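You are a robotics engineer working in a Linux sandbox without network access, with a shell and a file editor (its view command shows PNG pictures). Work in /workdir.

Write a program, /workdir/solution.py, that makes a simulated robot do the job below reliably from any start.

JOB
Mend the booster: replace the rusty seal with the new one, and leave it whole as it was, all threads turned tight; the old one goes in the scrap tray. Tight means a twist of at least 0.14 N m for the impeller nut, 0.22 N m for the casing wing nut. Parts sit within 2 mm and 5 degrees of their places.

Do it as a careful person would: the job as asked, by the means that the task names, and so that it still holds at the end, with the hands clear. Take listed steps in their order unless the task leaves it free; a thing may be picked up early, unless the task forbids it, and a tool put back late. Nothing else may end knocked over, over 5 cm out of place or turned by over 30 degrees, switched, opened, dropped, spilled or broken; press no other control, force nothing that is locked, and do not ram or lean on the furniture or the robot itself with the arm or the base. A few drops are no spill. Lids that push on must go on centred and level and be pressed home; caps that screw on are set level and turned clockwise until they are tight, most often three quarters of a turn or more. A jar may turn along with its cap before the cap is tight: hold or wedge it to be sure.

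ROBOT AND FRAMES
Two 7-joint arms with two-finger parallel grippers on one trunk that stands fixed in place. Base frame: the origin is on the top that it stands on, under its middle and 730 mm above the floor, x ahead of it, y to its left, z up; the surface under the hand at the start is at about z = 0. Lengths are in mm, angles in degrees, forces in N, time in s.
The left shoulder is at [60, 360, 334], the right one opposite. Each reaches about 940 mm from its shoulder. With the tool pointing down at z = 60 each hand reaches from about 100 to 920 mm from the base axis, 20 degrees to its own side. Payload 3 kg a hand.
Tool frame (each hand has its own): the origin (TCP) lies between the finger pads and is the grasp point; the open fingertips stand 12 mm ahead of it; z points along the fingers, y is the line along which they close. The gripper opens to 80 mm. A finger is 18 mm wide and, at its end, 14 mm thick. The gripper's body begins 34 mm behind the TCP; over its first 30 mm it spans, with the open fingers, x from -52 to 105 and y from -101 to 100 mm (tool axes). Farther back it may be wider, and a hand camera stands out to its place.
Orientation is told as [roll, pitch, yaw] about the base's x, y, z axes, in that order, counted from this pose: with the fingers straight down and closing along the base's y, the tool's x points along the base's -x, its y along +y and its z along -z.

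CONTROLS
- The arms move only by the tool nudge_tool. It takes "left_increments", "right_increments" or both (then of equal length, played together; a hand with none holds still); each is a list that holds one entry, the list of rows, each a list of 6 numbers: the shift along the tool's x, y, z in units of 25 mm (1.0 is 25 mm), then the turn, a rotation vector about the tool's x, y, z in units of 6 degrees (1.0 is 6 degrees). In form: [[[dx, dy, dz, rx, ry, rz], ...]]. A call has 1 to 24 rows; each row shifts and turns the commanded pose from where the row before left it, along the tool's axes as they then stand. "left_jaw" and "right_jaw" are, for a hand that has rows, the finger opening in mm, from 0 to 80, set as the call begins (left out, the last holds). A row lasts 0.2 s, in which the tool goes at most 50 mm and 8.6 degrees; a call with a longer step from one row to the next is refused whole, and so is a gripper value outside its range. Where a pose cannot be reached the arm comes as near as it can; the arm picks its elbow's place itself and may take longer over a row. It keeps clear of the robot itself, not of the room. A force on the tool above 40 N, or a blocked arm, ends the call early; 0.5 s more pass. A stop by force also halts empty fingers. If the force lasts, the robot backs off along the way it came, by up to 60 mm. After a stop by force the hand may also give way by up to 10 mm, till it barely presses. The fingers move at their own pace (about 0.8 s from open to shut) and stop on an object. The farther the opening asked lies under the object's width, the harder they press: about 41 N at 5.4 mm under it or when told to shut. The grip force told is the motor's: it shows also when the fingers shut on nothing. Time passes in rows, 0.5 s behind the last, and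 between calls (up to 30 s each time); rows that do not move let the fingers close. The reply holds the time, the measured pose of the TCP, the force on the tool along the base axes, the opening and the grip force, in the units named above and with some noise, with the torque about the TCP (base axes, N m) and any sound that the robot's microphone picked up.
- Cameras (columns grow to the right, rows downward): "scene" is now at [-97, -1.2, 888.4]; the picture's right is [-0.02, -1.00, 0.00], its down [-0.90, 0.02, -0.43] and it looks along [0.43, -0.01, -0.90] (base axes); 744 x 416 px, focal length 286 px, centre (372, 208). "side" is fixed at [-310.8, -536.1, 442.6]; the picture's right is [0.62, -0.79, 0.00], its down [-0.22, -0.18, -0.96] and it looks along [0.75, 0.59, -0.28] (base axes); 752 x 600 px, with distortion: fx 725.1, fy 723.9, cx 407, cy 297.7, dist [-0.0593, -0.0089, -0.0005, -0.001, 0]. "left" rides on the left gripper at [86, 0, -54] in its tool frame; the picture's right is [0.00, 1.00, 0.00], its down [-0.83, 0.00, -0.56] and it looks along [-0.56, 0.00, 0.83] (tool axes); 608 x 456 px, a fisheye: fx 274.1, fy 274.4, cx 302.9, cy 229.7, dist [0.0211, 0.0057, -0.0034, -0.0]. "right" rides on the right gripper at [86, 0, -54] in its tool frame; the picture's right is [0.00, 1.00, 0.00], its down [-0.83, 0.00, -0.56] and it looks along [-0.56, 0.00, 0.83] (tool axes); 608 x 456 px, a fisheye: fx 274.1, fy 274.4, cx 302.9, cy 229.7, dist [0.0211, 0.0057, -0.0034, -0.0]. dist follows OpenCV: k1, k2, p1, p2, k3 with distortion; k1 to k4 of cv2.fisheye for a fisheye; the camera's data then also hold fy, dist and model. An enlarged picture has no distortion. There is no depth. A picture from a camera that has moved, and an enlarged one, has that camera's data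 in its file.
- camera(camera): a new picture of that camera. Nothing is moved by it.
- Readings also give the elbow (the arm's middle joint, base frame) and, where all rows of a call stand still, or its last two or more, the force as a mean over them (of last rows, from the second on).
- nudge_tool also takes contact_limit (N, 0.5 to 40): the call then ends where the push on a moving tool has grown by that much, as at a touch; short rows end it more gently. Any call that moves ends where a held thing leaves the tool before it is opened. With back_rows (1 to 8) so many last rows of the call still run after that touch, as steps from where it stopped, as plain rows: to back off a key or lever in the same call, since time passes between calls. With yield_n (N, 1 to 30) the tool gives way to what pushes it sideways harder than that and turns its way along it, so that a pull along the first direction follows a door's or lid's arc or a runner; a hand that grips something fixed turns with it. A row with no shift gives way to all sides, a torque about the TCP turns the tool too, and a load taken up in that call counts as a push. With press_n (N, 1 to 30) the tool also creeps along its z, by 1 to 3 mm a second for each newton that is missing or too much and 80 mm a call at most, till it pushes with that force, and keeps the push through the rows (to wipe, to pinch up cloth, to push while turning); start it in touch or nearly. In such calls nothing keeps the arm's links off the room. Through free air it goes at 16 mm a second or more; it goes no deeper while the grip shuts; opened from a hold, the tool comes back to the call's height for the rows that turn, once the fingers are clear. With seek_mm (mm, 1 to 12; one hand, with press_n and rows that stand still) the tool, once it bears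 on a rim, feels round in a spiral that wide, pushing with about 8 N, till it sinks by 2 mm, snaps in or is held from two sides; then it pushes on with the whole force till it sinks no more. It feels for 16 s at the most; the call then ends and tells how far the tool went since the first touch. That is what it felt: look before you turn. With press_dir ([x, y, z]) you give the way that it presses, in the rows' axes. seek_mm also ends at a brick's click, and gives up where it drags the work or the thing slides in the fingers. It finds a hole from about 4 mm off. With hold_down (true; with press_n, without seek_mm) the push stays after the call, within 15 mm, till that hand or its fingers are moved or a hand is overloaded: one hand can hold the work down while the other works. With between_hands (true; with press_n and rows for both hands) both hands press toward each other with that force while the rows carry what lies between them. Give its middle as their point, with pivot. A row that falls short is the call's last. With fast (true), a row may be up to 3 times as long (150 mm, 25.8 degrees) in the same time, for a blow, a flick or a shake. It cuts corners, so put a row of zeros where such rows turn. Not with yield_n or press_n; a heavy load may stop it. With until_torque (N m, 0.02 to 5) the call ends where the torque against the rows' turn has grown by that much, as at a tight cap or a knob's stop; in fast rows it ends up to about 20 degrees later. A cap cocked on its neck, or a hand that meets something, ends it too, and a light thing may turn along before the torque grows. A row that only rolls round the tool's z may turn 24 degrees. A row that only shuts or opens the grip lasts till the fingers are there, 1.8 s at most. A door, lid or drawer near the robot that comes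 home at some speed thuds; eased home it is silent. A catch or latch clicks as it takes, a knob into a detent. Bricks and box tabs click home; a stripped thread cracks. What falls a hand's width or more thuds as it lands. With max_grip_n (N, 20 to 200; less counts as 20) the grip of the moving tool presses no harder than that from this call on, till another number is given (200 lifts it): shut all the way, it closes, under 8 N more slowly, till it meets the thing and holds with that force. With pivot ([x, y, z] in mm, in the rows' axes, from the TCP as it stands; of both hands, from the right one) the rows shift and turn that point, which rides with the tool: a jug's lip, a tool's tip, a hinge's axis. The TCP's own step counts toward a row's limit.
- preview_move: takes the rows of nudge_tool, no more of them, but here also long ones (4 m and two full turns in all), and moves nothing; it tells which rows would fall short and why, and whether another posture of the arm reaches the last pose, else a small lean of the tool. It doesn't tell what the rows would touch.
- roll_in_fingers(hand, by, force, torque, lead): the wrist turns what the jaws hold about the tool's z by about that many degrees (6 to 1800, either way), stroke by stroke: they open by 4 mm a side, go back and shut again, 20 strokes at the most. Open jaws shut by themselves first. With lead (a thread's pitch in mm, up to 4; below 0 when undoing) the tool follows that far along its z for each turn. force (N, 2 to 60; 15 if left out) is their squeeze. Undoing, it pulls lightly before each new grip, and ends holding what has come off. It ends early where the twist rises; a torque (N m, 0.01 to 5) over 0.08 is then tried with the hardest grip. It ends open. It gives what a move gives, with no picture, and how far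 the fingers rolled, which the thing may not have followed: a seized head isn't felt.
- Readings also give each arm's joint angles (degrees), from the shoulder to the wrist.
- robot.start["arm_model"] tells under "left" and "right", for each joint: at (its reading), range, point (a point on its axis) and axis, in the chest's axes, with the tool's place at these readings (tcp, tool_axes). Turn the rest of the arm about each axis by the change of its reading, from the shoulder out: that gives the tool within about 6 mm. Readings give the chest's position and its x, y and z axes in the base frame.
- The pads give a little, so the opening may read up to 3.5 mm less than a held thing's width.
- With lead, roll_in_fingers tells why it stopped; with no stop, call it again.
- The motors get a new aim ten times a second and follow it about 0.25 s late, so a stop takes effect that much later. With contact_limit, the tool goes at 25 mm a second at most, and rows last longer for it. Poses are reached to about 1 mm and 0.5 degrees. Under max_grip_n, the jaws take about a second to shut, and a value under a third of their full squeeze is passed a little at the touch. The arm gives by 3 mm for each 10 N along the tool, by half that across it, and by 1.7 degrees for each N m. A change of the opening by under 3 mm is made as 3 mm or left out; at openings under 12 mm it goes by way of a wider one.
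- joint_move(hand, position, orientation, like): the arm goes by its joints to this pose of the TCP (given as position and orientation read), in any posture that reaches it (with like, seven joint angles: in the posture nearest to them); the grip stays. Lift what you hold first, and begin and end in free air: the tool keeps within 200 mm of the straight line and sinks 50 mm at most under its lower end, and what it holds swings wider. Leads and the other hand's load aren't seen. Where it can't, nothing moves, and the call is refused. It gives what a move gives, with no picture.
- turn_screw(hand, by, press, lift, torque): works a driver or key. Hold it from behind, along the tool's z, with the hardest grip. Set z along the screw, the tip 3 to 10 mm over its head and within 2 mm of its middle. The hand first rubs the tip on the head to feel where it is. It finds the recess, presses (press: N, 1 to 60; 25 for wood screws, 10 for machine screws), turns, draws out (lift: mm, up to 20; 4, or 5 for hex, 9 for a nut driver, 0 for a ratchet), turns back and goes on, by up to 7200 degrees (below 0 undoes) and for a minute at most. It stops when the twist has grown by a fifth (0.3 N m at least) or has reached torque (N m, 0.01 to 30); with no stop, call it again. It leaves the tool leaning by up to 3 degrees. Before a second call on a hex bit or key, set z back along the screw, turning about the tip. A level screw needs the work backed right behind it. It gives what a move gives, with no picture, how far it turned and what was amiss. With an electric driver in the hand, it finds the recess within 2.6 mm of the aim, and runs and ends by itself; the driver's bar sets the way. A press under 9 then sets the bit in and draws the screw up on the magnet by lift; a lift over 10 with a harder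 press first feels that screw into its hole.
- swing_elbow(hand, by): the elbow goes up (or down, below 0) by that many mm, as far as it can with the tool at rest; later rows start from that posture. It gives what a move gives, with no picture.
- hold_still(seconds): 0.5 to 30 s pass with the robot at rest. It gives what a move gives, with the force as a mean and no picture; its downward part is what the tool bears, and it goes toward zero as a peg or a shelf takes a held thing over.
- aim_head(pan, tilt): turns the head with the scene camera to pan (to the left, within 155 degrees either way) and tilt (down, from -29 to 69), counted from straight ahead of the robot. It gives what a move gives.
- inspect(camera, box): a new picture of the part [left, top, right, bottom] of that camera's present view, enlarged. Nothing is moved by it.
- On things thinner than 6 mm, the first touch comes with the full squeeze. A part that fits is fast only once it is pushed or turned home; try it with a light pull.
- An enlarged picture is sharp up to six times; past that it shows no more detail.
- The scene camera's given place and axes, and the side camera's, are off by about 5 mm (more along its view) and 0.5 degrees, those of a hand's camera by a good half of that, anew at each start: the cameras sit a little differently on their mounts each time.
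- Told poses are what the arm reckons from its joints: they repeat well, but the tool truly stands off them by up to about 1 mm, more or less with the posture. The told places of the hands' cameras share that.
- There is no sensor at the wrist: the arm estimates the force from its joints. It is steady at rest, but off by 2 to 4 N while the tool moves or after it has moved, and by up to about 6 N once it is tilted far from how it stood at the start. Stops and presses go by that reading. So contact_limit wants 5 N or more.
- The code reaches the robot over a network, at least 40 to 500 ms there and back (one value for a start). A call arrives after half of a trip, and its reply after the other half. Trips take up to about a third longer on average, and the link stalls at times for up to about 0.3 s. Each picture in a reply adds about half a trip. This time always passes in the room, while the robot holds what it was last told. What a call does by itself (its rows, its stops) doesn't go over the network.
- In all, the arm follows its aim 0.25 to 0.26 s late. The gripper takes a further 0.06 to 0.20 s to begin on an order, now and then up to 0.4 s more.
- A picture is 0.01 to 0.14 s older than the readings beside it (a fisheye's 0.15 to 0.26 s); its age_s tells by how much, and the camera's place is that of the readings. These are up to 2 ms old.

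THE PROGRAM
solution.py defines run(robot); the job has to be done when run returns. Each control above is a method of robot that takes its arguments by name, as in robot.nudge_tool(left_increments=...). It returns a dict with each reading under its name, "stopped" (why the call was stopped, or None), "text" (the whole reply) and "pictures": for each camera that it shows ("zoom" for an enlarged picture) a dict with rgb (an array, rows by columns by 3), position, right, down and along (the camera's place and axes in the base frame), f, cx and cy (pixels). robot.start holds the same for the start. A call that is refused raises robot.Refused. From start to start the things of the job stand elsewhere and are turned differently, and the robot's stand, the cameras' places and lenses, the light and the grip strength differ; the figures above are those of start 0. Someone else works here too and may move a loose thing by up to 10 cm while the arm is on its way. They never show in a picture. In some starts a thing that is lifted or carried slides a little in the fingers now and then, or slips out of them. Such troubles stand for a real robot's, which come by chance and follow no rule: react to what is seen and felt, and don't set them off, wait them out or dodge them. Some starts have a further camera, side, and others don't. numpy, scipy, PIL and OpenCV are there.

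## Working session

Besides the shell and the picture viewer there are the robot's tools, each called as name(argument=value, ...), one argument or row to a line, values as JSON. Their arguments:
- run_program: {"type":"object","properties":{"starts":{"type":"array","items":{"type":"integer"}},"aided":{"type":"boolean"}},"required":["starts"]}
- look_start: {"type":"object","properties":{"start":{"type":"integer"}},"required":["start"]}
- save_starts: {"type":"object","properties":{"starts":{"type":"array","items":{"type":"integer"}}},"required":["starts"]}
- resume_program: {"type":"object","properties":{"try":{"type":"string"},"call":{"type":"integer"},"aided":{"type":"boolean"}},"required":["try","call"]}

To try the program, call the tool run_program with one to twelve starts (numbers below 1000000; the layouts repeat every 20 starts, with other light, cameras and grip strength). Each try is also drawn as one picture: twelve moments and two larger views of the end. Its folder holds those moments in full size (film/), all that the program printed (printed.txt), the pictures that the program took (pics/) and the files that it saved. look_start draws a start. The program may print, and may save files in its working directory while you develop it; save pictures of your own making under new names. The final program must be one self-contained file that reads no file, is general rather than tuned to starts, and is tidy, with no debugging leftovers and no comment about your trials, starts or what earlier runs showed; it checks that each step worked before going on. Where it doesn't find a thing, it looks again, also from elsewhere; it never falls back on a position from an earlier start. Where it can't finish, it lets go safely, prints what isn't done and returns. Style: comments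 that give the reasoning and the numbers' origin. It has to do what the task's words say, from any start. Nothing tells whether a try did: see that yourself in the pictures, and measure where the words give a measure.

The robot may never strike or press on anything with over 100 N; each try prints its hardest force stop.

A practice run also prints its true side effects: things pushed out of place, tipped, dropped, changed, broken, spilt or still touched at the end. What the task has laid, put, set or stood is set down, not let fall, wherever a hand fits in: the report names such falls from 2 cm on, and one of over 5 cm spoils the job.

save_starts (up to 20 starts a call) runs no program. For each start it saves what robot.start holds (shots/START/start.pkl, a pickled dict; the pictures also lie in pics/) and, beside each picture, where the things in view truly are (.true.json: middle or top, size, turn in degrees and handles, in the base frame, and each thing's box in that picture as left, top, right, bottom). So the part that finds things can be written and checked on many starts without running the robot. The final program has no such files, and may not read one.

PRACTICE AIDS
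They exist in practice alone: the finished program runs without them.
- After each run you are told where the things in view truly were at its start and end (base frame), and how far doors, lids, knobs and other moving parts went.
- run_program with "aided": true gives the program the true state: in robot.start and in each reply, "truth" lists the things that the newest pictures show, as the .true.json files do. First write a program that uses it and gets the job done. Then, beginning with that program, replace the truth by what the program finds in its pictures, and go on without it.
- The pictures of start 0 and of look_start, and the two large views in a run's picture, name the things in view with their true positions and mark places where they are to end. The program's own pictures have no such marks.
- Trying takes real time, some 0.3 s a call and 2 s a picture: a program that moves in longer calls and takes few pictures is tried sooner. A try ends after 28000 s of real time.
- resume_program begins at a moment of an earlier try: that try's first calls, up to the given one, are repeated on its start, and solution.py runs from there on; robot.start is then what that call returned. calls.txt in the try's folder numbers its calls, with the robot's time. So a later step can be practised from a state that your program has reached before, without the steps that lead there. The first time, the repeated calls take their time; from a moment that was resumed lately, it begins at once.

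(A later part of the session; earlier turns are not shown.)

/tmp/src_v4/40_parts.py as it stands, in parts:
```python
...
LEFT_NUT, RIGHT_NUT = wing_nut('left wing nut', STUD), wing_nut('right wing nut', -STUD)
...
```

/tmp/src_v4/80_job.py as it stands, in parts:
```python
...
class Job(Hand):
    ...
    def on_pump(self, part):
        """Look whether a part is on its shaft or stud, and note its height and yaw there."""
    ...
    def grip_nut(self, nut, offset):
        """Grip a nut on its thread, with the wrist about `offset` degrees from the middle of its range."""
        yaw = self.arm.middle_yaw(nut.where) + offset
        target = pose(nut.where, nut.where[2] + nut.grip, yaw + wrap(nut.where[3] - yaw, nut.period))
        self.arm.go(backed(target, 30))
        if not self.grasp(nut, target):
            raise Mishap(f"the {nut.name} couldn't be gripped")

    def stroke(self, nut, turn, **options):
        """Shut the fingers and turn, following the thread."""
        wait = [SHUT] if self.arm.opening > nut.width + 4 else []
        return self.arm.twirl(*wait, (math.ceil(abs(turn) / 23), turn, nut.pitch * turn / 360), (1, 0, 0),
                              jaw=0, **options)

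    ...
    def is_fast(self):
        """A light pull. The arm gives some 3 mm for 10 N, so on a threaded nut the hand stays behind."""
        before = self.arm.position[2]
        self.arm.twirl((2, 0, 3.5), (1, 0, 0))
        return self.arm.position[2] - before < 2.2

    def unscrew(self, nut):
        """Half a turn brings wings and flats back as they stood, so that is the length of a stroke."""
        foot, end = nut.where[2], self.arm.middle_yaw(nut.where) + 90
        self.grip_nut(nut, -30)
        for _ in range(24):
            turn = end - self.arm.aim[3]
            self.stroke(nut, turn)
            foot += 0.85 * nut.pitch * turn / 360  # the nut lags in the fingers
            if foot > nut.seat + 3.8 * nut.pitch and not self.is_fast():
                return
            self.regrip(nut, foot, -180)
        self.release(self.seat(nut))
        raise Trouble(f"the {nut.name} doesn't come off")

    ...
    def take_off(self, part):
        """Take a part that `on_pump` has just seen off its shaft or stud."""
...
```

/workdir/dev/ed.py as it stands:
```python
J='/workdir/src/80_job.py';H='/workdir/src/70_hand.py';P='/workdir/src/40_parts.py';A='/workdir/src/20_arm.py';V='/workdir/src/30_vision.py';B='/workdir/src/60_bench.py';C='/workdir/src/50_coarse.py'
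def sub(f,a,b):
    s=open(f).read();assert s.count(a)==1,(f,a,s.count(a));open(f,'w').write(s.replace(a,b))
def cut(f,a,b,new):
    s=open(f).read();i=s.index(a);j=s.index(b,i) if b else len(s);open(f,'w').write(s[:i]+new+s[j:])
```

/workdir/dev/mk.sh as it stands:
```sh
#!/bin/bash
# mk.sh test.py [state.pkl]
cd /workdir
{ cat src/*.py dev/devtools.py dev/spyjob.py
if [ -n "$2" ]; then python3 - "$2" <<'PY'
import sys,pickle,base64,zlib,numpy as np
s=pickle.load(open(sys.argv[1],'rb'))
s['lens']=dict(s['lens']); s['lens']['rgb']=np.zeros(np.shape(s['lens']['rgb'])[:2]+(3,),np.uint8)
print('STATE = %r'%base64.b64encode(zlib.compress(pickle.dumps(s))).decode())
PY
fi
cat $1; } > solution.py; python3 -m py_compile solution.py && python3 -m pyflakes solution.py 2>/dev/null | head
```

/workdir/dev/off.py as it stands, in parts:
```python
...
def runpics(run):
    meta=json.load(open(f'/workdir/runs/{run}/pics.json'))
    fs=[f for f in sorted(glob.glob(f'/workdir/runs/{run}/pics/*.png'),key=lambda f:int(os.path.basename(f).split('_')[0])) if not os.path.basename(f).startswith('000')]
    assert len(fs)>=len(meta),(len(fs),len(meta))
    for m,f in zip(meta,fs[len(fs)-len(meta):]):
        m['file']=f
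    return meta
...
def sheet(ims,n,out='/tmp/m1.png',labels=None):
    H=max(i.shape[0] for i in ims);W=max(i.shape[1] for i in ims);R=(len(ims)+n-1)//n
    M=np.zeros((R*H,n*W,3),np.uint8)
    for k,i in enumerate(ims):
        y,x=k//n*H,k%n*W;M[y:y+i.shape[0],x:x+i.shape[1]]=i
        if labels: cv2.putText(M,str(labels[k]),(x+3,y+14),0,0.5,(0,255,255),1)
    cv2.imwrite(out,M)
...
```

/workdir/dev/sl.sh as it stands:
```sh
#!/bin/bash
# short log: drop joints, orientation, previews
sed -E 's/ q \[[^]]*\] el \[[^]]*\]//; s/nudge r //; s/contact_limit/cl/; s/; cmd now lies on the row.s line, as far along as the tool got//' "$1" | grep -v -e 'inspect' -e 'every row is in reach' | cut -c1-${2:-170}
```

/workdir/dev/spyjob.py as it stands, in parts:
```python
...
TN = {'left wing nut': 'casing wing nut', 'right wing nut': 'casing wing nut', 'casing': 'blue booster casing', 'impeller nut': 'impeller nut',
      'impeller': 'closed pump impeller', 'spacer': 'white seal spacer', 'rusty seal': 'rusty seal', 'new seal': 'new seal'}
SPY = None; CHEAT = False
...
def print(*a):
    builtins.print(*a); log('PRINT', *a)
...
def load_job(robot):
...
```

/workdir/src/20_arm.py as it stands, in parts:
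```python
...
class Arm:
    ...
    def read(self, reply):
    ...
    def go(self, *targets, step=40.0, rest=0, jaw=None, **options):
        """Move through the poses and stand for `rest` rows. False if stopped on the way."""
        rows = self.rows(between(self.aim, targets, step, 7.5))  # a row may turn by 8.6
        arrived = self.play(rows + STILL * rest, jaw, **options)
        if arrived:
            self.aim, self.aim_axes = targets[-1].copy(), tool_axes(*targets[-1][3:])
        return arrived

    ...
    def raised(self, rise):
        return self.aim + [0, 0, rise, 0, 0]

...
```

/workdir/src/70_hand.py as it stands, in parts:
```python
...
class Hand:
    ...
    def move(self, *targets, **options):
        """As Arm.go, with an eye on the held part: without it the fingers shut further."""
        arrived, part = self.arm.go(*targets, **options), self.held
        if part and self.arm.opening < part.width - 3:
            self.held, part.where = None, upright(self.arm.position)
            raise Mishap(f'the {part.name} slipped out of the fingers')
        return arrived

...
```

run_program(
  starts=[300,301,302,303,305,306,308,309,313,314,316,319],
  aided=true,
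)

```text
start 300: the program ran to its end; ended at 379 s after 172 calls; force stops 2, the hardest at 95 N; side effects: none; picture: runs/034_start300/film.png
truly, at the start (base frame, mm): new seal middle [329.0, 146.0, 8.0], turned -34.0 degrees; closed pump impeller middle [305.0, 40.0, 113.0], turned -90.0 degrees; blue booster casing middle [293.0, 40.0, 116.0], turned -90.0 degrees; impeller nut middle [305.0, 40.0, 125.0], turned -90.0 degrees; casing wing nut middle [305.0, 98.0, 137.0], turned -90.0 degrees; casing wing nut middle [305.0, -18.0, 137.0], turned -90.0 degrees; scrap tray top [281.0, -105.0, 4.0], turned 35.0 degrees; booster pump leaflet middle [537.0, 45.0, 133.0], turned -99.0 degrees
truly, at the end (base frame, mm): new seal middle [329.0, 146.0, 8.0], turned -34.0 degrees; closed pump impeller middle [305.0, 40.0, 113.0], turned -90.0 degrees; blue booster casing middle [294.0, 40.0, 127.0], turned -90.0 degrees; impeller nut middle [305.0, 40.0, 125.0], turned -90.0 degrees; casing wing nut middle [313.0, 315.0, 8.0], turned -111.0 degrees; casing wing nut middle [212.0, -22.0, 8.0], turned -41.0 degrees; scrap tray top [281.0, -105.0, 4.0], turned 35.0 degrees; booster pump leaflet middle [537.0, 45.0, 133.0], turned -99.0 degrees; scrap tray middle [281.0, -105.0, 13.0], turned 35.0 degrees
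DROP left wing nut 0 [  0.  -1. 143.] tilt 0 yaw -1.0 [133.0, 153.0] 84
TROUBLE left wing nut the left wing nut slipped out of the fingers
DROP right wing nut 0 [  0. 115. 143.] tilt 0 yaw -2.0 [133.0, 152.0] 144
DROP casing 0 [-11.  -1. 127.] tilt 15 yaw -90.0 [79.0, 175.0] 163
TROUBLE impeller nut the arm was stopped on its way (stopped in row 3 (right hand): the force on the tool passed its limit at 95 N (the readings are from after the stop); the commanded pose is now the measured one)

start 301: the program ran to its end; ended at 206 s after 106 calls; force stops 1, the hardest at 45 N; side effects: none; picture: runs/034_start301/film.png
truly, at the start (base frame, mm): new seal middle [380.0, -133.0, 8.0], turned 30.0 degrees; blue booster casing middle [293.0, -10.0, 116.0], turned -90.0 degrees; casing wing nut middle [305.0, 48.0, 137.0], turned -90.0 degrees; casing wing nut middle [305.0, -68.0, 137.0], turned -90.0 degrees; scrap tray top [285.0, -210.0, 4.0], turned -90.0 degrees; booster pump leaflet middle [581.0, 29.0, 133.0], turned -96.0 degrees; cream cooling fan middle [425.0, -635.0, 10.0], turned -90.0 degrees; scrap tray middle [285.0, -210.0, 13.0], turned -90.0 degrees; yellow pole coil middle [314.0, -614.0, 20.0], turned 0.0 degrees
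truly, at the end (base frame, mm): new seal middle [380.0, -133.0, 8.0], turned 30.0 degrees; blue booster casing middle [293.0, -10.0, 116.0], turned -90.0 degrees; casing wing nut middle [305.0, 48.0, 143.0], turned -30.0 degrees; casing wing nut middle [305.0, -68.0, 137.0], turned -90.0 degrees; scrap tray top [285.0, -210.0, 4.0], turned -90.0 degrees; booster pump leaflet middle [581.0, 29.0, 133.0], turned -96.0 degrees; scrap tray middle [285.0, -210.0, 13.0], turned -90.0 degrees
DROP left wing nut 0 [ -0.   0. 143.] tilt 0 yaw -13.0 [133.0, 152.0] 81
TROUBLE left wing nut the fingers were stopped at the left wing nut
TROUBLE right wing nut the arm was stopped as it rose (out of reach)
TROUBLE casing the arm was stopped as it rose (out of reach)

start 302: the program ran to its end; ended at 464 s after 219 calls; force stops 2, the hardest at 56 N; side effects: none; picture: runs/034_start302/film.png
truly, at the start (base frame, mm): new seal middle [169.0, 206.0, 8.0], turned 99.0 degrees; blue booster casing middle [293.0, 40.0, 116.0], turned -90.0 degrees; impeller nut middle [305.0, 40.0, 125.0], turned -90.0 degrees; casing wing nut middle [305.0, 98.0, 137.0], turned -90.0 degrees; casing wing nut middle [305.0, -18.0, 137.0], turned -90.0 degrees; scrap tray top [285.0, -160.0, 4.0], turned -90.0 degrees; booster pump leaflet middle [586.0, -82.0, 133.0], turned -85.0 degrees
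truly, at the end (base frame, mm): new seal middle [169.0, 206.0, 8.0], turned 99.0 degrees; closed pump impeller middle [305.0, 40.0, 113.0], turned -90.0 degrees; blue booster casing middle [293.0, 40.0, 116.0], turned -90.0 degrees; impeller nut middle [305.0, 40.0, 125.0], turned -90.0 degrees; casing wing nut middle [178.0, 0.0, 10.0], turned -169.0 degrees; casing wing nut middle [305.0, -18.0, 143.0], turned -19.0 degrees; scrap tray top [285.0, -160.0, 4.0], turned -90.0 degrees; scrap tray middle [285.0, -160.0, 13.0], turned -90.0 degrees; booster pump leaflet middle [586.0, -82.0, 133.0], turned -85.0 degrees
DROP left wing nut 0 [ -0.  -0. 143.] tilt 0 yaw -15.0 [133.0, 152.0] 90
DROP left wing nut 1 [ -0.  -0. 143.] tilt 0 yaw -13.0 [133.0, 153.0] 107
DROP right wing nut 0 [ -0.  -0. 143.] tilt 0 yaw -2.0 [133.0, 152.0] 179
DROP right wing nut 1 [ -0.  -0. 143.] tilt 0 yaw -1.0 [133.0, 153.0] 197
TROUBLE right wing nut the right wing nut slipped out of the fingers
TROUBLE casing the casing slipped out of the fingers

start 303: the program ran to its end; ended at 348 s after 196 calls; force stops 0; side effects: none; picture: runs/034_start303/film.png
truly, at the start (base frame, mm): new seal middle [279.0, 171.0, 8.0], turned 50.0 degrees; blue booster casing middle [243.0, -10.0, 116.0], turned -90.0 degrees; casing wing nut middle [255.0, 48.0, 137.0], turned -90.0 degrees; casing wing nut middle [255.0, -68.0, 137.0], turned -90.0 degrees; scrap tray top [235.0, -210.0, 4.0], turned -90.0 degrees; booster pump leaflet middle [495.0, 82.0, 133.0], turned -110.0 degrees
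truly, at the end (base frame, mm): new seal middle [279.0, 171.0, 8.0], turned 50.0 degrees; closed pump impeller middle [255.0, -10.0, 113.0], turned -90.0 degrees; blue booster casing middle [243.0, -5.0, 126.0], turned -111.0 degrees; impeller nut middle [255.0, -10.0, 125.0], turned -90.0 degrees; casing wing nut middle [-6.0, 82.0, 6.0], turned -60.0 degrees; casing wing nut middle [186.0, -144.0, 12.0], turned 36.0 degrees; scrap tray top [235.0, -210.0, 4.0], turned -90.0 degrees; booster pump leaflet middle [495.0, 82.0, 133.0], turned -110.0 degrees; scrap tray middle [235.0, -210.0, 13.0], turned -90.0 degrees
DROP left wing nut 0 [  0.  -0. 143.] tilt 0 yaw -11.0 [133.0, 152.0] 79
DROP left wing nut 1 [  0.  -0. 143.] tilt 0 yaw -9.0 [133.0, 153.0] 96
TROUBLE left wing nut the left wing nut slipped out of the fingers
DROP right wing nut 0 [ -3. 111. 130.] tilt 135 yaw -167.0 [111.0, 149.0] 152
DROP casing 0 [-11.  -0. 116.] tilt 0 yaw -90.0 [82.0, 150.0] 174
DROP casing 1 [-12.   5. 126.] tilt 30 yaw -111.0 [61.0, 190.0] 185
TROUBLE impeller nut not on pump

start 305: the program ran to its end; ended at 314 s after 170 calls; force stops 2, the hardest at 81 N; side effects: none; picture: runs/034_start305/film.png
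truly, at the start (base frame, mm): new seal middle [183.0, 200.0, 8.0], turned 169.0 degrees; blue booster casing middle [244.0, 90.0, 116.0], turned -90.0 degrees; impeller nut middle [255.0, 90.0, 125.0], turned -90.0 degrees; casing wing nut middle [255.0, 148.0, 137.0], turned -90.0 degrees; casing wing nut middle [255.0, 32.0, 137.0], turned -90.0 degrees; scrap tray top [303.0, -55.0, 4.0], turned 18.0 degrees; booster pump leaflet middle [528.0, 169.0, 133.0], turned -82.0 degrees
truly, at the end (base frame, mm): new seal middle [183.0, 200.0, 8.0], turned 169.0 degrees; closed pump impeller middle [255.0, 90.0, 113.0], turned -90.0 degrees; blue booster casing middle [227.0, 84.0, 126.0], turned -75.0 degrees; impeller nut middle [255.0, 90.0, 125.0], turned -90.0 degrees; casing wing nut middle [416.0, 222.0, 11.0], turned 143.0 degrees; casing wing nut middle [389.0, -57.0, 10.0], turned 31.0 degrees; scrap tray top [303.0, -55.0, 4.0], turned 17.0 degrees; scrap tray middle [303.0, -55.0, 13.0], turned 17.0 degrees; booster pump leaflet middle [528.0, 169.0, 133.0], turned -82.0 degrees
DROP left wing nut 0 [  0.   0. 143.] tilt 0 yaw -7.0 [133.0, 152.0] 80
TROUBLE left wing nut the left wing nut slipped out of the fingers
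DROP right wing nut 0 [161. 190.  11.] tilt 70 yaw 143.0 [-9.0, 30.0] 141
DROP casing 0 [-27.  -6. 126.] tilt 27 yaw -75.0 [69.0, 184.0] 161
TROUBLE impeller nut the arm was stopped on its way (stopped in row 3 (right hand): the force on the tool passed its limit at 81 N (the readings are from after the stop); the commanded pose is now the measured one)

start 306: the program ran to its end; ended at 784 s after 428 calls; force stops 3, the hardest at 60 N; side effects: none; picture: runs/034_start306/film.png
truly, at the start (base frame, mm): new seal middle [276.0, 75.0, 8.0], turned 51.0 degrees; closed pump impeller middle [305.0, -60.0, 113.0], turned -90.0 degrees; blue booster casing middle [293.0, -60.0, 116.0], turned -90.0 degrees; impeller nut middle [305.0, -60.0, 125.0], turned -90.0 degrees; casing wing nut middle [305.0, -2.0, 137.0], turned -90.0 degrees; casing wing nut middle [305.0, -118.0, 137.0], turned -90.0 degrees; scrap tray top [188.0, -80.0, 4.0], turned 82.0 degrees; booster pump leaflet middle [596.0, 4.0, 133.0], turned -90.0 degrees
truly, at the end (base frame, mm): new seal middle [276.0, 75.0, 8.0], turned 51.0 degrees; white seal spacer middle [404.0, -361.0, 5.0], turned -97.0 degrees; closed pump impeller middle [510.0, -330.0, 6.0], turned -75.0 degrees; blue booster casing middle [97.0, -176.0, 32.0], turned -160.0 degrees; impeller nut middle [466.0, -374.0, 7.0], turned -71.0 degrees; casing wing nut middle [344.0, 32.0, 10.0], turned 38.0 degrees; casing wing nut middle [290.0, -470.0, 10.0], turned -127.0 degrees; rusty seal middle [305.0, -61.0, 121.0], turned -89.0 degrees; scrap tray top [188.0, -80.0, 4.0], turned 82.0 degrees; scrap tray middle [188.0, -80.0, 13.0], turned 82.0 degrees; booster pump leaflet middle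 [596.0, 4.0, 133.0], turned -90.0 degrees
DROP left wing nut 0 [ -0.  -0. 143.] tilt 0 yaw -18.0 [133.0, 152.0] 82
DROP left wing nut 1 [39. 34. 10.] tilt 0 yaw 38.0 [0.0, 20.0] 101
DROP right wing nut 0 [  0.  -0. 143.] tilt 0 yaw 0.0 [133.0, 153.0] 156
DROP right wing nut 1 [  0.  -0. 143.] tilt 0 yaw 5.0 [133.0, 153.0] 173
TROUBLE right wing nut the right wing nut slipped out of the fingers
DROP casing 0 [-208. -116.   32.] tilt 142 yaw -160.0 [-46.0, 111.0] 213
DROP impeller nut 0 [  0.  -0. 133.] tilt 0 yaw 36.0 [126.0, 139.0] 261
DROP impeller nut 1 [  0.  -0. 133.] tilt 0 yaw 35.0 [126.0, 139.0] 275
DROP impeller 0 [  0.  -0. 113.] tilt 0 yaw -86.0 [107.0, 119.0] 312
DROP impeller 1 [  0.  -0. 113.] tilt 0 yaw -85.0 [107.0, 119.0] 325
DROP spacer 0 [ -1.  -0. 103.] tilt 0 yaw -80.0 [98.0, 107.0] 361
DROP spacer 1 [  0.  -0. 103.] tilt 0 yaw -78.0 [98.0, 107.0] 374
DROP rusty seal 0 [ -1.  -1. 123.] tilt 2 yaw -90.0 [115.0, 132.0] 410
DROP rusty seal 1 [  0.  -1. 121.] tilt 19 yaw -89.0 [108.0, 134.0] 421

start 308: the program ran to its end; ended at 289 s after 156 calls; force stops 2, the hardest at 93 N; side effects: none; picture: runs/034_start308/film.png
truly, at the start (base frame, mm): new seal middle [146.0, -10.0, 8.0], turned 149.0 degrees; blue booster casing middle [293.0, 40.0, 116.0], turned -90.0 degrees; casing wing nut middle [305.0, 98.0, 137.0], turned -90.0 degrees; casing wing nut middle [305.0, -18.0, 137.0], turned -90.0 degrees; scrap tray top [327.0, -103.0, 4.0], turned 70.0 degrees; booster pump leaflet middle [584.0, 97.0, 133.0], turned -83.0 degrees
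truly, at the end (base frame, mm): new seal middle [146.0, -10.0, 8.0], turned 149.0 degrees; closed pump impeller middle [305.0, 40.0, 113.0], turned -90.0 degrees; blue booster casing middle [293.0, 40.0, 116.0], turned -90.0 degrees; impeller nut middle [305.0, 40.0, 125.0], turned -90.0 degrees; casing wing nut middle [305.0, 98.0, 143.0], turned 70.0 degrees; casing wing nut middle [305.0, -18.0, 143.0], turned -21.0 degrees; scrap tray top [327.0, -103.0, 4.0], turned 70.0 degrees; scrap tray middle [327.0, -103.0, 13.0], turned 70.0 degrees; booster pump leaflet middle [584.0, 97.0, 133.0], turned -83.0 degrees
DROP left wing nut 0 [ -0.  -1. 143.] tilt 0 yaw 0.0 [133.0, 153.0] 80
TROUBLE left wing nut the fingers were stopped at the left wing nut
DROP right wing nut 0 [  0. 115. 143.] tilt 0 yaw 70.0 [133.0, 152.0] 143
TROUBLE casing the casing couldn't be gripped

start 309: the program ran to its end; ended at 315 s after 150 calls; force stops 1, the hardest at 51 N; side effects: none; picture: runs/034_start309/film.png
truly, at the start (base frame, mm): new seal middle [253.0, 170.0, 8.0], turned -162.0 degrees; blue booster casing middle [244.0, 40.0, 116.0], turned -90.0 degrees; impeller nut middle [255.0, 40.0, 125.0], turned -90.0 degrees; casing wing nut middle [255.0, 98.0, 137.0], turned -90.0 degrees; casing wing nut middle [255.0, -18.0, 137.0], turned -90.0 degrees; scrap tray top [253.0, -102.0, 4.0], turned 93.0 degrees; booster pump leaflet middle [546.0, -22.0, 133.0], turned -89.0 degrees; scrap tray middle [253.0, -102.0, 13.0], turned 93.0 degrees
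truly, at the end (base frame, mm): new seal middle [253.0, 170.0, 8.0], turned -162.0 degrees; blue booster casing middle [244.0, 40.0, 116.0], turned -90.0 degrees; impeller nut middle [255.0, 40.0, 125.0], turned -90.0 degrees; casing wing nut middle [218.0, -40.0, 12.0], turned 175.0 degrees; casing wing nut middle [255.0, -18.0, 143.0], turned -1.0 degrees; scrap tray top [253.0, -103.0, 4.0], turned 93.0 degrees; scrap tray middle [253.0, -103.0, 13.0], turned 93.0 degrees; booster pump leaflet middle [546.0, -22.0, 133.0], turned -89.0 degrees
DROP left wing nut 0 [  0.  -0. 143.] tilt 0 yaw 21.0 [133.0, 152.0] 81
DROP left wing nut 1 [ -4. -70. 251.] tilt 5 yaw 20.0 [239.0, 262.0] 98
TROUBLE left wing nut there is no free place to look from
DROP right wing nut 0 [-37. -22.  12.] tilt 26 yaw 175.0 [-1.0, 26.0] 142
TROUBLE casing the hand finds no free way

start 313: the program ran to its end; ended at 337 s after 160 calls; force stops 1, the hardest at 44 N; side effects: none; picture: runs/034_start313/film.png
truly, at the start (base frame, mm): new seal middle [240.0, 118.0, 8.0], turned -117.0 degrees; closed pump impeller middle [255.0, -10.0, 113.0], turned -90.0 degrees; blue booster casing middle [243.0, -10.0, 116.0], turned -90.0 degrees; impeller nut middle [255.0, -10.0, 125.0], turned -90.0 degrees; casing wing nut middle [255.0, 48.0, 137.0], turned -90.0 degrees; casing wing nut middle [255.0, -68.0, 137.0], turned -90.0 degrees; scrap tray top [279.0, -159.0, 4.0], turned 53.0 degrees; booster pump leaflet middle [528.0, -110.0, 133.0], turned -91.0 degrees; scrap tray middle [279.0, -159.0, 13.0], turned 53.0 degrees
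truly, at the end (base frame, mm): new seal middle [240.0, 118.0, 8.0], turned -117.0 degrees; closed pump impeller middle [255.0, -10.0, 113.0], turned -90.0 degrees; blue booster casing middle [243.0, -10.0, 116.0], turned -90.0 degrees; impeller nut middle [255.0, -10.0, 125.0], turned -90.0 degrees; casing wing nut middle [220.0, 74.0, 6.0], turned -36.0 degrees; casing wing nut middle [255.0, -68.0, 143.0], turned 2.0 degrees; scrap tray top [279.0, -159.0, 4.0], turned 53.0 degrees; scrap tray middle [279.0, -159.0, 13.0], turned 53.0 degrees; booster pump leaflet middle [528.0, -110.0, 133.0], turned -91.0 degrees
DROP left wing nut 0 [ -0.   0. 143.] tilt 0 yaw 5.0 [133.0, 152.0] 81
DROP left wing nut 1 [  7. -51. 258.] tilt 5 yaw 8.0 [246.0, 269.0] 99
TROUBLE left wing nut there is no free place to look from
DROP right wing nut 0 [-35. 142.   6.] tilt 117 yaw -36.0 [-5.0, 18.0] 148
TROUBLE casing the hand finds no free way

start 314: the program ran to its end; ended at 186 s after 103 calls; force stops 1, the hardest at 52 N; side effects: none; picture: runs/034_start314/film.png
truly, at the start (base frame, mm): new seal middle [428.0, 175.0, 8.0], turned -164.0 degrees; blue booster casing middle [293.0, 90.0, 116.0], turned -90.0 degrees; impeller nut middle [305.0, 90.0, 125.0], turned -90.0 degrees; casing wing nut middle [305.0, 148.0, 137.0], turned -90.0 degrees; casing wing nut middle [305.0, 32.0, 137.0], turned -90.0 degrees; scrap tray top [324.0, -66.0, 4.0], turned -126.0 degrees; booster pump leaflet middle [596.0, 168.0, 133.0], turned -97.0 degrees; scrap tray middle [324.0, -66.0, 13.0], turned -126.0 degrees
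truly, at the end (base frame, mm): new seal middle [428.0, 175.0, 8.0], turned -164.0 degrees; blue booster casing middle [293.0, 90.0, 116.0], turned -90.0 degrees; impeller nut middle [305.0, 90.0, 125.0], turned -90.0 degrees; casing wing nut middle [305.0, 148.0, 143.0], turned -6.0 degrees; casing wing nut middle [305.0, 32.0, 137.0], turned -90.0 degrees; scrap tray top [324.0, -66.0, 4.0], turned -126.0 degrees; scrap tray middle [324.0, -66.0, 13.0], turned -126.0 degrees; booster pump leaflet middle [596.0, 168.0, 133.0], turned -97.0 degrees
DROP left wing nut 0 [  0.   0. 143.] tilt 0 yaw 0.0 [133.0, 152.0] 81
TROUBLE left wing nut the fingers were stopped at the left wing nut
TROUBLE right wing nut the arm was stopped as it rose (out of reach)
TROUBLE casing the arm was stopped as it rose (out of reach)

start 316: the program ran to its end; ended at 791 s after 445 calls; force stops 0; side effects: none; picture: runs/034_start316/film.png
truly, at the start (base frame, mm): new seal middle [313.0, 282.0, 8.0], turned 51.0 degrees; blue booster casing middle [294.0, 140.0, 116.0], turned -90.0 degrees; impeller nut middle [305.0, 140.0, 125.0], turned -90.0 degrees; casing wing nut middle [305.0, 198.0, 137.0], turned -90.0 degrees; casing wing nut middle [305.0, 82.0, 137.0], turned -90.0 degrees; scrap tray top [273.0, 2.0, 4.0], turned -11.0 degrees; booster pump leaflet middle [552.0, 156.0, 133.0], turned -75.0 degrees; scrap tray middle [273.0, 2.0, 13.0], turned -11.0 degrees
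truly, at the end (base frame, mm): new seal middle [313.0, 282.0, 8.0], turned 51.0 degrees; white seal spacer middle [376.0, -135.0, 5.0], turned -93.0 degrees; closed pump impeller middle [330.0, -180.0, 6.0], turned -85.0 degrees; blue booster casing middle [414.0, -265.0, 34.0], turned -30.0 degrees; impeller nut middle [420.0, -121.0, 7.0], turned -110.0 degrees; casing wing nut middle [480.0, -168.0, 10.0], turned -104.0 degrees; casing wing nut middle [469.0, -284.0, 55.0], turned 78.0 degrees; rusty seal middle [306.0, 141.0, 123.0], turned -89.0 degrees; scrap tray top [273.0, 2.0, 4.0], turned -11.0 degrees; booster pump leaflet middle [552.0, 156.0, 133.0], turned -75.0 degrees; scrap tray middle [273.0, 2.0, 13.0], turned -11.0 degrees
DROP left wing nut 0 [  0.   0. 143.] tilt 0 yaw -1.0 [133.0, 152.0] 81
DROP left wing nut 1 [  0.   0. 143.] tilt 0 yaw 175.0 [133.0, 153.0] 100
DROP right wing nut 0 [ 175. -250.   10.] tilt 0 yaw -104.0 [0.0, 20.0] 164
DROP casing 0 [-12.   0. 116.] tilt 0 yaw -90.0 [82.0, 150.0] 186
DROP casing 1 [-12.   0. 116.] tilt 0 yaw -90.0 [82.0, 150.0] 197
DROP impeller nut 0 [  0.   0. 133.] tilt 0 yaw 49.0 [126.0, 139.0] 262
DROP impeller nut 1 [  0.   0. 133.] tilt 0 yaw 50.0 [126.0, 139.0] 277
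DROP impeller 0 [  0.   0. 113.] tilt 0 yaw -90.0 [107.0, 119.0] 331
DROP impeller 1 [  0.   0. 113.] tilt 0 yaw -95.0 [107.0, 119.0] 344
DROP spacer 0 [  0.   0. 103.] tilt 0 yaw -83.0 [98.0, 107.0] 382
DROP spacer 1 [  0.   0. 103.] tilt 0 yaw -63.0 [98.0, 107.0] 393
DROP rusty seal 0 [  0.   0. 124.] tilt 1 yaw -91.0 [116.0, 133.0] 427
DROP rusty seal 1 [  1.   1. 123.] tilt 21 yaw -89.0 [108.0, 137.0] 438

start 319: the program ran to its end; ended at 642 s after 304 calls; force stops 3, the hardest at 52 N; side effects: none; picture: runs/034_start319/film.png
truly, at the start (base frame, mm): new seal middle [406.0, 152.0, 8.0], turned -45.0 degrees; blue booster casing middle [293.0, 40.0, 116.0], turned -90.0 degrees; impeller nut middle [305.0, 40.0, 125.0], turned -90.0 degrees; casing wing nut middle [305.0, 98.0, 137.0], turned -90.0 degrees; casing wing nut middle [305.0, -18.0, 137.0], turned -90.0 degrees; scrap tray top [339.0, -108.0, 4.0], turned 69.0 degrees; booster pump leaflet middle [563.0, 102.0, 133.0], turned -96.0 degrees
truly, at the end (base frame, mm): new seal middle [406.0, 152.0, 8.0], turned -45.0 degrees; white seal spacer middle [305.0, 40.0, 103.0], turned -89.0 degrees; closed pump impeller middle [306.0, 24.0, 111.0], turned -23.0 degrees; blue booster casing middle [415.0, -265.0, 34.0], turned -28.0 degrees; impeller nut middle [542.0, -254.0, 7.0], turned -101.0 degrees; casing wing nut middle [231.0, 100.0, 7.0], turned -119.0 degrees; casing wing nut middle [219.0, 1.0, 6.0], turned -52.0 degrees; scrap tray top [339.0, -108.0, 4.0], turned 69.0 degrees; scrap tray middle [339.0, -108.0, 13.0], turned 69.0 degrees; booster pump leaflet middle [563.0, 102.0, 133.0], turned -96.0 degrees
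DROP left wing nut 0 [  0.  -0. 143.] tilt 0 yaw 1.0 [133.0, 152.0] 82
TROUBLE left wing nut the fingers were stopped at the left wing nut
DROP right wing nut 0 [  0. 116. 143.] tilt 0 yaw -5.0 [133.0, 153.0] 142
DROP casing 0 [-12.  -0. 116.] tilt 0 yaw -89.0 [82.0, 150.0] 163
DROP casing 1 [-11.  -0. 116.] tilt 0 yaw -90.0 [82.0, 150.0] 174
DROP impeller nut 0 [  0.  -0. 133.] tilt 0 yaw 43.0 [126.0, 139.0] 233
DROP impeller nut 1 [  0.  -0. 133.] tilt 0 yaw 43.0 [126.0, 139.0] 246
DROP impeller 0 [  1. -16. 111.] tilt 73 yaw -23.0 [72.0, 151.0] 290
TROUBLE spacer not on pump
```

```bash
cd /workdir
for s in 301 300 303; do echo == $s; bash dev/sl.sh runs/034_start$s/log.txt 190 | grep -v preview | awk '/PRINT DROP left/{c++} c>=1' | awk '{print} /TROUBLE/{exit}' | tail -22; done
```

```text
== 301
PRINT DROP left wing nut 0 [ -0.   0. 143.] tilt 0 yaw -13.0 [133.0, 152.0] 81
  #83 t170 15 jaw=39.0 [305.0, 48.1, 216.1] [-0.2, 0.1, 90.0] F [0.1, 1.3, 0.1] Mz 0.15 op 39.4 g 0.1  
  #84 t172 swing r 0 hand=right by=200 [305.0, 47.9, 215.8] [-0.2, 0.2, 90.1] F [0.9, 0.1, 1.2] Mz 0.05 op 39.4 g 0.1  right hand out of reach, approached as far as the arm can: row 1
  #85 t173 2 jaw=39.0 [305.0, 47.7, 179.7] [-0.2, 0.2, 90.1] F [0.3, 0.4, 1.6] Mz 0.11 op 39.4 g 0.0  
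  #86 t174 swing r 0 hand=right by=200 [304.8, 47.6, 179.6] [-0.2, 0.2, 90.1] F [0.0, 0.1, 0.8] Mz 0.0 op 39.4 g 0.1  right hand out of reach, approached as far as the arm can: row 1
FIT pump left wing nut [305.1   48.55 133.18 -12.41   0.     0.  ] share 0.86 guess [  0.    0.6   6.2 -12.3   0.    0. ] true [305.  48. 133. -13.   0.   0.]
STEP drop left wing nut 87
  #88 t178 14  [304.9, 47.9, 177.9] [0.1, -0.1, -12.7] F [0.7, 0.3, -0.1] Mz 0.03 op 39.4 g 0.1  
  #89 t180 2  [304.7, 47.2, 168.2] [0.0, -0.1, -12.4] F [0.1, 0.5, 1.1] Mz 0.08 op 39.4 g 0.1  
  #90 t181 2  [305.5, 48.2, 168.1] [0.0, -0.1, -12.4] F [0.3, -0.5, 0.5] Mz 0.06 op 39.4 g 0.1  
  #91 t182 2  [305.5, 48.2, 168.1] [0.0, -0.1, -12.4] F [0.3, -0.4, 0.6] Mz 0.06 op 39.4 g 0.0  
  #92 t184 7 cl=8 [305.3, 48.5, 147.7] [0.1, -0.1, -12.4] F [0.4, -0.4, 1.9] Mz 0.18 op 39.4 g 0.0  
  #93 t185 1 jaw=0.0 [305.0, 47.7, 147.6] [0.0, -0.1, -12.4] F [0.0, -2.6, 1.4] Mz 0.18 op 14.8 g 34.8  
  #94 t188 10 jaw=0.0 [305.3, 64.2, 152.3] [-0.3, -1.1, 86.1] F [1.2, 6.2, 1.1] Mz 0.18 op 0.0 g 24.3  6: the force on the tool passed its limit at 45 N (the readings are from after the stop
  #95 t189 3  [306.3, 63.7, 154.5] [-0.2, -0.7, 85.5] F [1.7, 0.4, 1.0] Mz -0.05 op 0.0 g 24.5  
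  #96 t193 14 jaw=39.0 [306.1, 47.3, 147.0] [-0.3, -0.3, -94.4] F [2.3, 0.1, 1.1] Mz 0.19 op 38.9 g 0.0  
  #97 t195 18 jaw=0.0 [305.1, 47.7, 146.8] [-0.4, -0.1, -60.0] F [1.1, 1.1, 0.6] Mz 0.13 op 15.0 g 35.1  6: the held thing left the tool; cmd is now the measured one 
  #98 t196 3  [305.1, 47.7, 146.8] [-0.5, -0.2, -60.1] F [4.3, 4.0, -11.5] Mz 0.15 op 15.0 g 35.3  
  #99 t199 14 jaw=39.0 [305.0, 48.1, 153.9] [-0.2, 0.2, -102.4] F [1.1, -0.4, 1.1] Mz 0.11 op 38.9 g 0.0  right hand out of reach, approached as far as the arm can: row 7 (row 7: the arm wou
  #100 t200 1 jaw=39.0 [304.6, 48.0, 154.0] [-0.2, 0.2, -102.2] F [0.6, 0.2, 1.4] Mz -0.03 op 38.9 g 0.0  
  #101 t201 2  [304.4, 48.2, 157.8] [-0.2, 0.2, -102.2] F [1.1, 0.1, 0.6] Mz 0.06 op 38.9 g 0.2  right hand out of reach, approached as far as the arm can: row 1 (row 1: the arm would meet t
PRINT TROUBLE left wing nut the fingers were stopped at the left wing nut
== 300
PRINT DROP left wing nut 0 [  0.  -1. 143.] tilt 0 yaw -1.0 [133.0, 153.0] 84
  #86 t189 16 jaw=39.0 [304.7, 99.0, 215.8] [0.0, 0.1, 89.9] F [0.3, 0.7, -0.2] Mz -0.15 op 39.2 g 0.1  
  #87 t190 2 jaw=39.0 [304.6, 99.0, 179.4] [0.1, 0.1, 90.0] F [-0.3, -0.9, -1.3] Mz -0.02 op 39.2 g 0.1  
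  #88 t192 swing r 0 hand=right by=200 [304.6, 99.0, 179.5] [0.1, 0.1, 90.0] F [-0.6, -0.9, -1.3] Mz -0.04 op 39.2 g 0.0  right hand out of reach, approached as far as the arm can: row 1
FIT pump left wing nut [304.42  99.33 133.05   0.28   0.     0.  ] share 0.81 guess [-0.2  0.5  6.1  0.3  0.   0. ] true [305.  98. 133.  -1.   0.   0.]
STEP drop left wing nut 89
  #90 t196 12  [305.1, 98.7, 178.1] [-0.1, -0.1, 0.0] F [1.0, 0.4, 1.1] Mz -0.3 op 39.2 g 0.0  
  #91 t197 2  [305.2, 98.9, 168.5] [-0.1, -0.1, 0.2] F [1.2, -0.5, 0.8] Mz -0.1 op 39.2 g 0.1  
  #92 t198 2  [304.0, 98.8, 168.6] [-0.1, -0.1, 0.2] F [1.2, -0.5, 0.8] Mz -0.09 op 39.2 g 0.0  
  #93 t200 2  [305.1, 98.9, 167.5] [-0.1, -0.1, 0.2] F [1.1, -0.9, 0.1] Mz -0.07 op 39.2 g 0.1  
  #94 t202 7 cl=8 [304.6, 99.1, 147.5] [-0.1, -0.1, 0.2] F [-1.5, -1.2, 1.0] Mz -0.13 op 39.2 g 0.0  
  #95 t204 1 jaw=0.0 [304.5, 98.7, 147.1] [-0.2, -0.1, 0.2] F [-1.5, -2.3, 1.0] Mz -0.13 op 14.8 g 39.3  
  #96 t206 10 jaw=0.0 [301.9, 115.2, 151.2] [-0.6, -1.4, 96.4] F [-0.7, 5.6, 1.4] Mz -0.09 op 0.0 g 28.2  6: the force on the tool passed its limit at 61 N (the readings are from after the s
  #97 t208 3  [302.7, 114.3, 154.0] [-0.5, -1.1, 95.9] F [-0.1, 1.8, 1.1] Mz -0.11 op 0.0 g 28.0  
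  #98 t209 1  [303.0, 113.9, 180.2] [0.4, -1.2, 95.7] F [0.4, -0.6, -0.5] Mz -0.35 op 0.0 g 28.2  
PRINT TROUBLE left wing nut the left wing nut slipped out of the fingers
== 303
  #90 t166 3 jaw=0.0 [254.6, 47.9, 147.8] [0.1, 0.1, -160.6] F [-0.2, 1.3, 0.6] Mz 0.09 op 14.6 g 39.1  
  #91 t167 3  [254.6, 48.1, 151.8] [0.1, 0.1, -160.5] F [1.3, -1.6, -0.3] Mz 0.05 op 14.6 g 38.9  
  #92 t168 1  [254.6, 48.2, 179.6] [0.1, 0.0, -160.5] F [0.1, 0.7, -0.5] Mz -0.08 op 14.6 g 39.0  
DROPAT 92
  #93 t170 11 jaw=22.7 [255.8, 49.0, 249.6] [0.1, 0.0, -160.5] F [-0.6, 0.0, -0.5] Mz -0.15 op 22.6 g 0.1  
  #94 t171 2  [253.7, -9.5, 260.2] [-0.1, 0.1, -160.5] F [0.5, 1.3, 2.0] Mz 0.04 op 22.6 g 0.2  
  #95 camera scene
  #96 camera right
PRINT DROP left wing nut 1 [  0.  -0. 143.] tilt 0 yaw -9.0 [133.0, 153.0] 96
  #98 t176 17 jaw=39.0 [254.3, 48.0, 215.5] [0.0, 0.0, 89.7] F [1.2, -0.8, 0.6] Mz 0.16 op 38.6 g 0.0  
  #99 t178 swing r 0 hand=right by=200 [254.5, 47.8, 215.3] [0.0, 0.0, 89.7] F [0.5, 0.6, 0.0] Mz 0.06 op 38.6 g 0.0  right hand out of reach, approached as far as the arm can: row 1
  #100 t179 2 jaw=39.0 [254.2, 48.2, 178.9] [0.0, 0.1, 89.7] F [0.3, 0.8, 0.4] Mz 0.18 op 38.6 g 0.1  
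FIT pump left wing nut [254.69  48.39 132.63  -9.32   0.     0.  ] share 0.85 guess [ 0.2  0.3  5.6 -9.4  0.   0. ] true [255.  48. 133.  -9.   0.   0.]
STEP drop left wing nut 101
  #102 t182 14  [254.1, 48.2, 177.5] [-0.1, -0.2, -9.9] F [-0.5, 0.6, 0.2] Mz 0.06 op 38.6 g 0.0  
  #103 t183 2  [254.3, 48.3, 167.8] [-0.1, -0.2, -9.7] F [0.1, -0.2, 1.3] Mz 0.08 op 38.6 g 0.0  
  #104 t185 7 cl=8 [253.9, 48.4, 147.6] [-0.1, -0.2, -9.7] F [1.0, 0.1, 0.6] Mz 0.19 op 38.6 g 0.1  
  #105 t187 1 jaw=0.0 [253.9, 48.2, 147.6] [-0.2, -0.2, -9.7] F [0.7, -0.9, 0.8] Mz 0.18 op 14.7 g 38.8  
  #106 t188 11 jaw=0.0 [253.9, 48.2, 148.1] [0.0, -0.2, 126.4] F [0.7, 1.0, 2.5] Mz 0.14 op 0.0 g 30.1  7: the held thing left the tool; cmd is now the measured one 
  #107 t190 3  [253.9, 48.1, 151.8] [0.0, -0.2, 126.3] F [0.0, 0.3, -0.8] Mz 0.01 op 0.0 g 30.5  
  #108 t191 3  [253.6, 47.7, 215.1] [0.0, -0.2, 126.3] F [0.3, -0.4, 0.0] Mz 0.08 op 0.0 g 29.9  
PRINT TROUBLE left wing nut the left wing nut slipped out of the fingers
```

```bash
cd /workdir && python3 - <<'E'
exec(open('dev/ed.py').read())
sub(J,'''        self.grip_nut(nut, -30)
        for _ in range(24):
            turn = end - self.arm.aim[3]
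            self.stroke(nut, turn)
            foot += 0.85 * nut.pitch * turn / 360  # the nut lags in the fingers
            if foot > nut.seat + 3.8 * nut.pitch and not self.is_fast():
                return
''','''        loose = nut.seat + 3.8 * nut.pitch  # from here on it may be off its thread
        self.grip_nut(nut, -30)
        if foot > loose and not self.is_fast():
            return
        for _ in range(24):
            turn = end - self.arm.aim[3]
            self.stroke(nut, turn)
            foot += 0.85 * nut.pitch * turn / 360  # the nut lags in the fingers
            if foot > loose and not self.is_fast():
                return
''')
E
cat > dev/t35.py <<'E'
def run(robot):
    job = load_job(robot); arm = job.arm
    part = LEFT_NUT
    for k in range(4):
        if k and not job.on_pump(part): print('not on pump'); break
        job.take_off(part)
        job.move(arm.raised(15))
        job.robot.camera(camera='right')
        print(k, SPY.n, arm.position, arm.opening, [(t['centre'], t['tilt']) for t in SPY.seen.get(TN[part.name], [])])
        job.held = None
        arm.go(arm.aim + [0, 0, 70, 0, 0], step=35, jaw=part.width + 8, rest=8)
E
bash dev/mk.sh dev/t35.py runs/034_start301/state_drop_left_wing_nut_1.pkl
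```

```text
(no output)
```

resume_program(
  try="034_start301",
  call=87,
  aided=true,
)

```text
start 301: the program ran to its end; ended at 244 s after 39 calls; force stops 0; side effects: none; picture: runs/035_start301/film.png
truly, at the start (base frame, mm): new seal middle [380.0, -133.0, 8.0], turned 30.0 degrees; blue booster casing middle [293.0, -10.0, 116.0], turned -90.0 degrees; casing wing nut middle [305.0, 48.0, 137.0], turned -90.0 degrees; casing wing nut middle [305.0, -68.0, 137.0], turned -90.0 degrees; scrap tray top [285.0, -210.0, 4.0], turned -90.0 degrees; booster pump leaflet middle [581.0, 29.0, 133.0], turned -96.0 degrees; cream cooling fan middle [425.0, -635.0, 10.0], turned -90.0 degrees; scrap tray middle [285.0, -210.0, 13.0], turned -90.0 degrees; yellow pole coil middle [314.0, -614.0, 20.0], turned 0.0 degrees
truly, at the end (base frame, mm): new seal middle [380.0, -133.0, 8.0], turned 30.0 degrees; blue booster casing middle [293.0, -10.0, 116.0], turned -90.0 degrees; impeller nut middle [305.0, -10.0, 125.0], turned -90.0 degrees; casing wing nut middle [305.0, 48.0, 143.0], turned -13.0 degrees; casing wing nut middle [305.0, -68.0, 137.0], turned -90.0 degrees; scrap tray top [285.0, -210.0, 4.0], turned -90.0 degrees; booster pump leaflet middle [581.0, 29.0, 133.0], turned -96.0 degrees; scrap tray middle [285.0, -210.0, 13.0], turned -90.0 degrees
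0 7 [304.8  48.1 166.9] 14.6 [([305.0, 48.0, 161.0], 0), ([305.0, -68.0, 137.0], 0)]
1 17 [304.8  48.2 166. ] 14.6 [([305.0, 48.0, 161.0], 0), ([305.0, -68.0, 137.0], 0)]
2 28 [304.9  48.3 166.1] 14.8 [([305.0, 49.0, 162.0], 0), ([305.0, -68.0, 137.0], 0)]
3 38 [305.1  47.7 166. ] 14.8 [([305.0, 48.0, 161.0], 0), ([305.0, -68.0, 137.0], 0)]
```

```bash
cd /workdir && cat > /tmp/a.py <<'E'
exec(open('/workdir/dev/off.py').read())
ims=[];lab=[]
for d in sorted(glob.glob('/workdir/runs/034*')):
    r=os.path.basename(d)
    for p in runpics(r):
        if p.get('kind')=='fallen130':
            im=cv2.imread(p['file']);lab.append('%s %s %s'%(r[-3:],p['part'],p['true']['tilt']));ims.append(cv2.resize(im,(400,400),interpolation=cv2.INTER_AREA))
print(len(ims))
sheet(ims[:16],4,labels=lab)
E
python3 /tmp/a.py
```

```text
16
```

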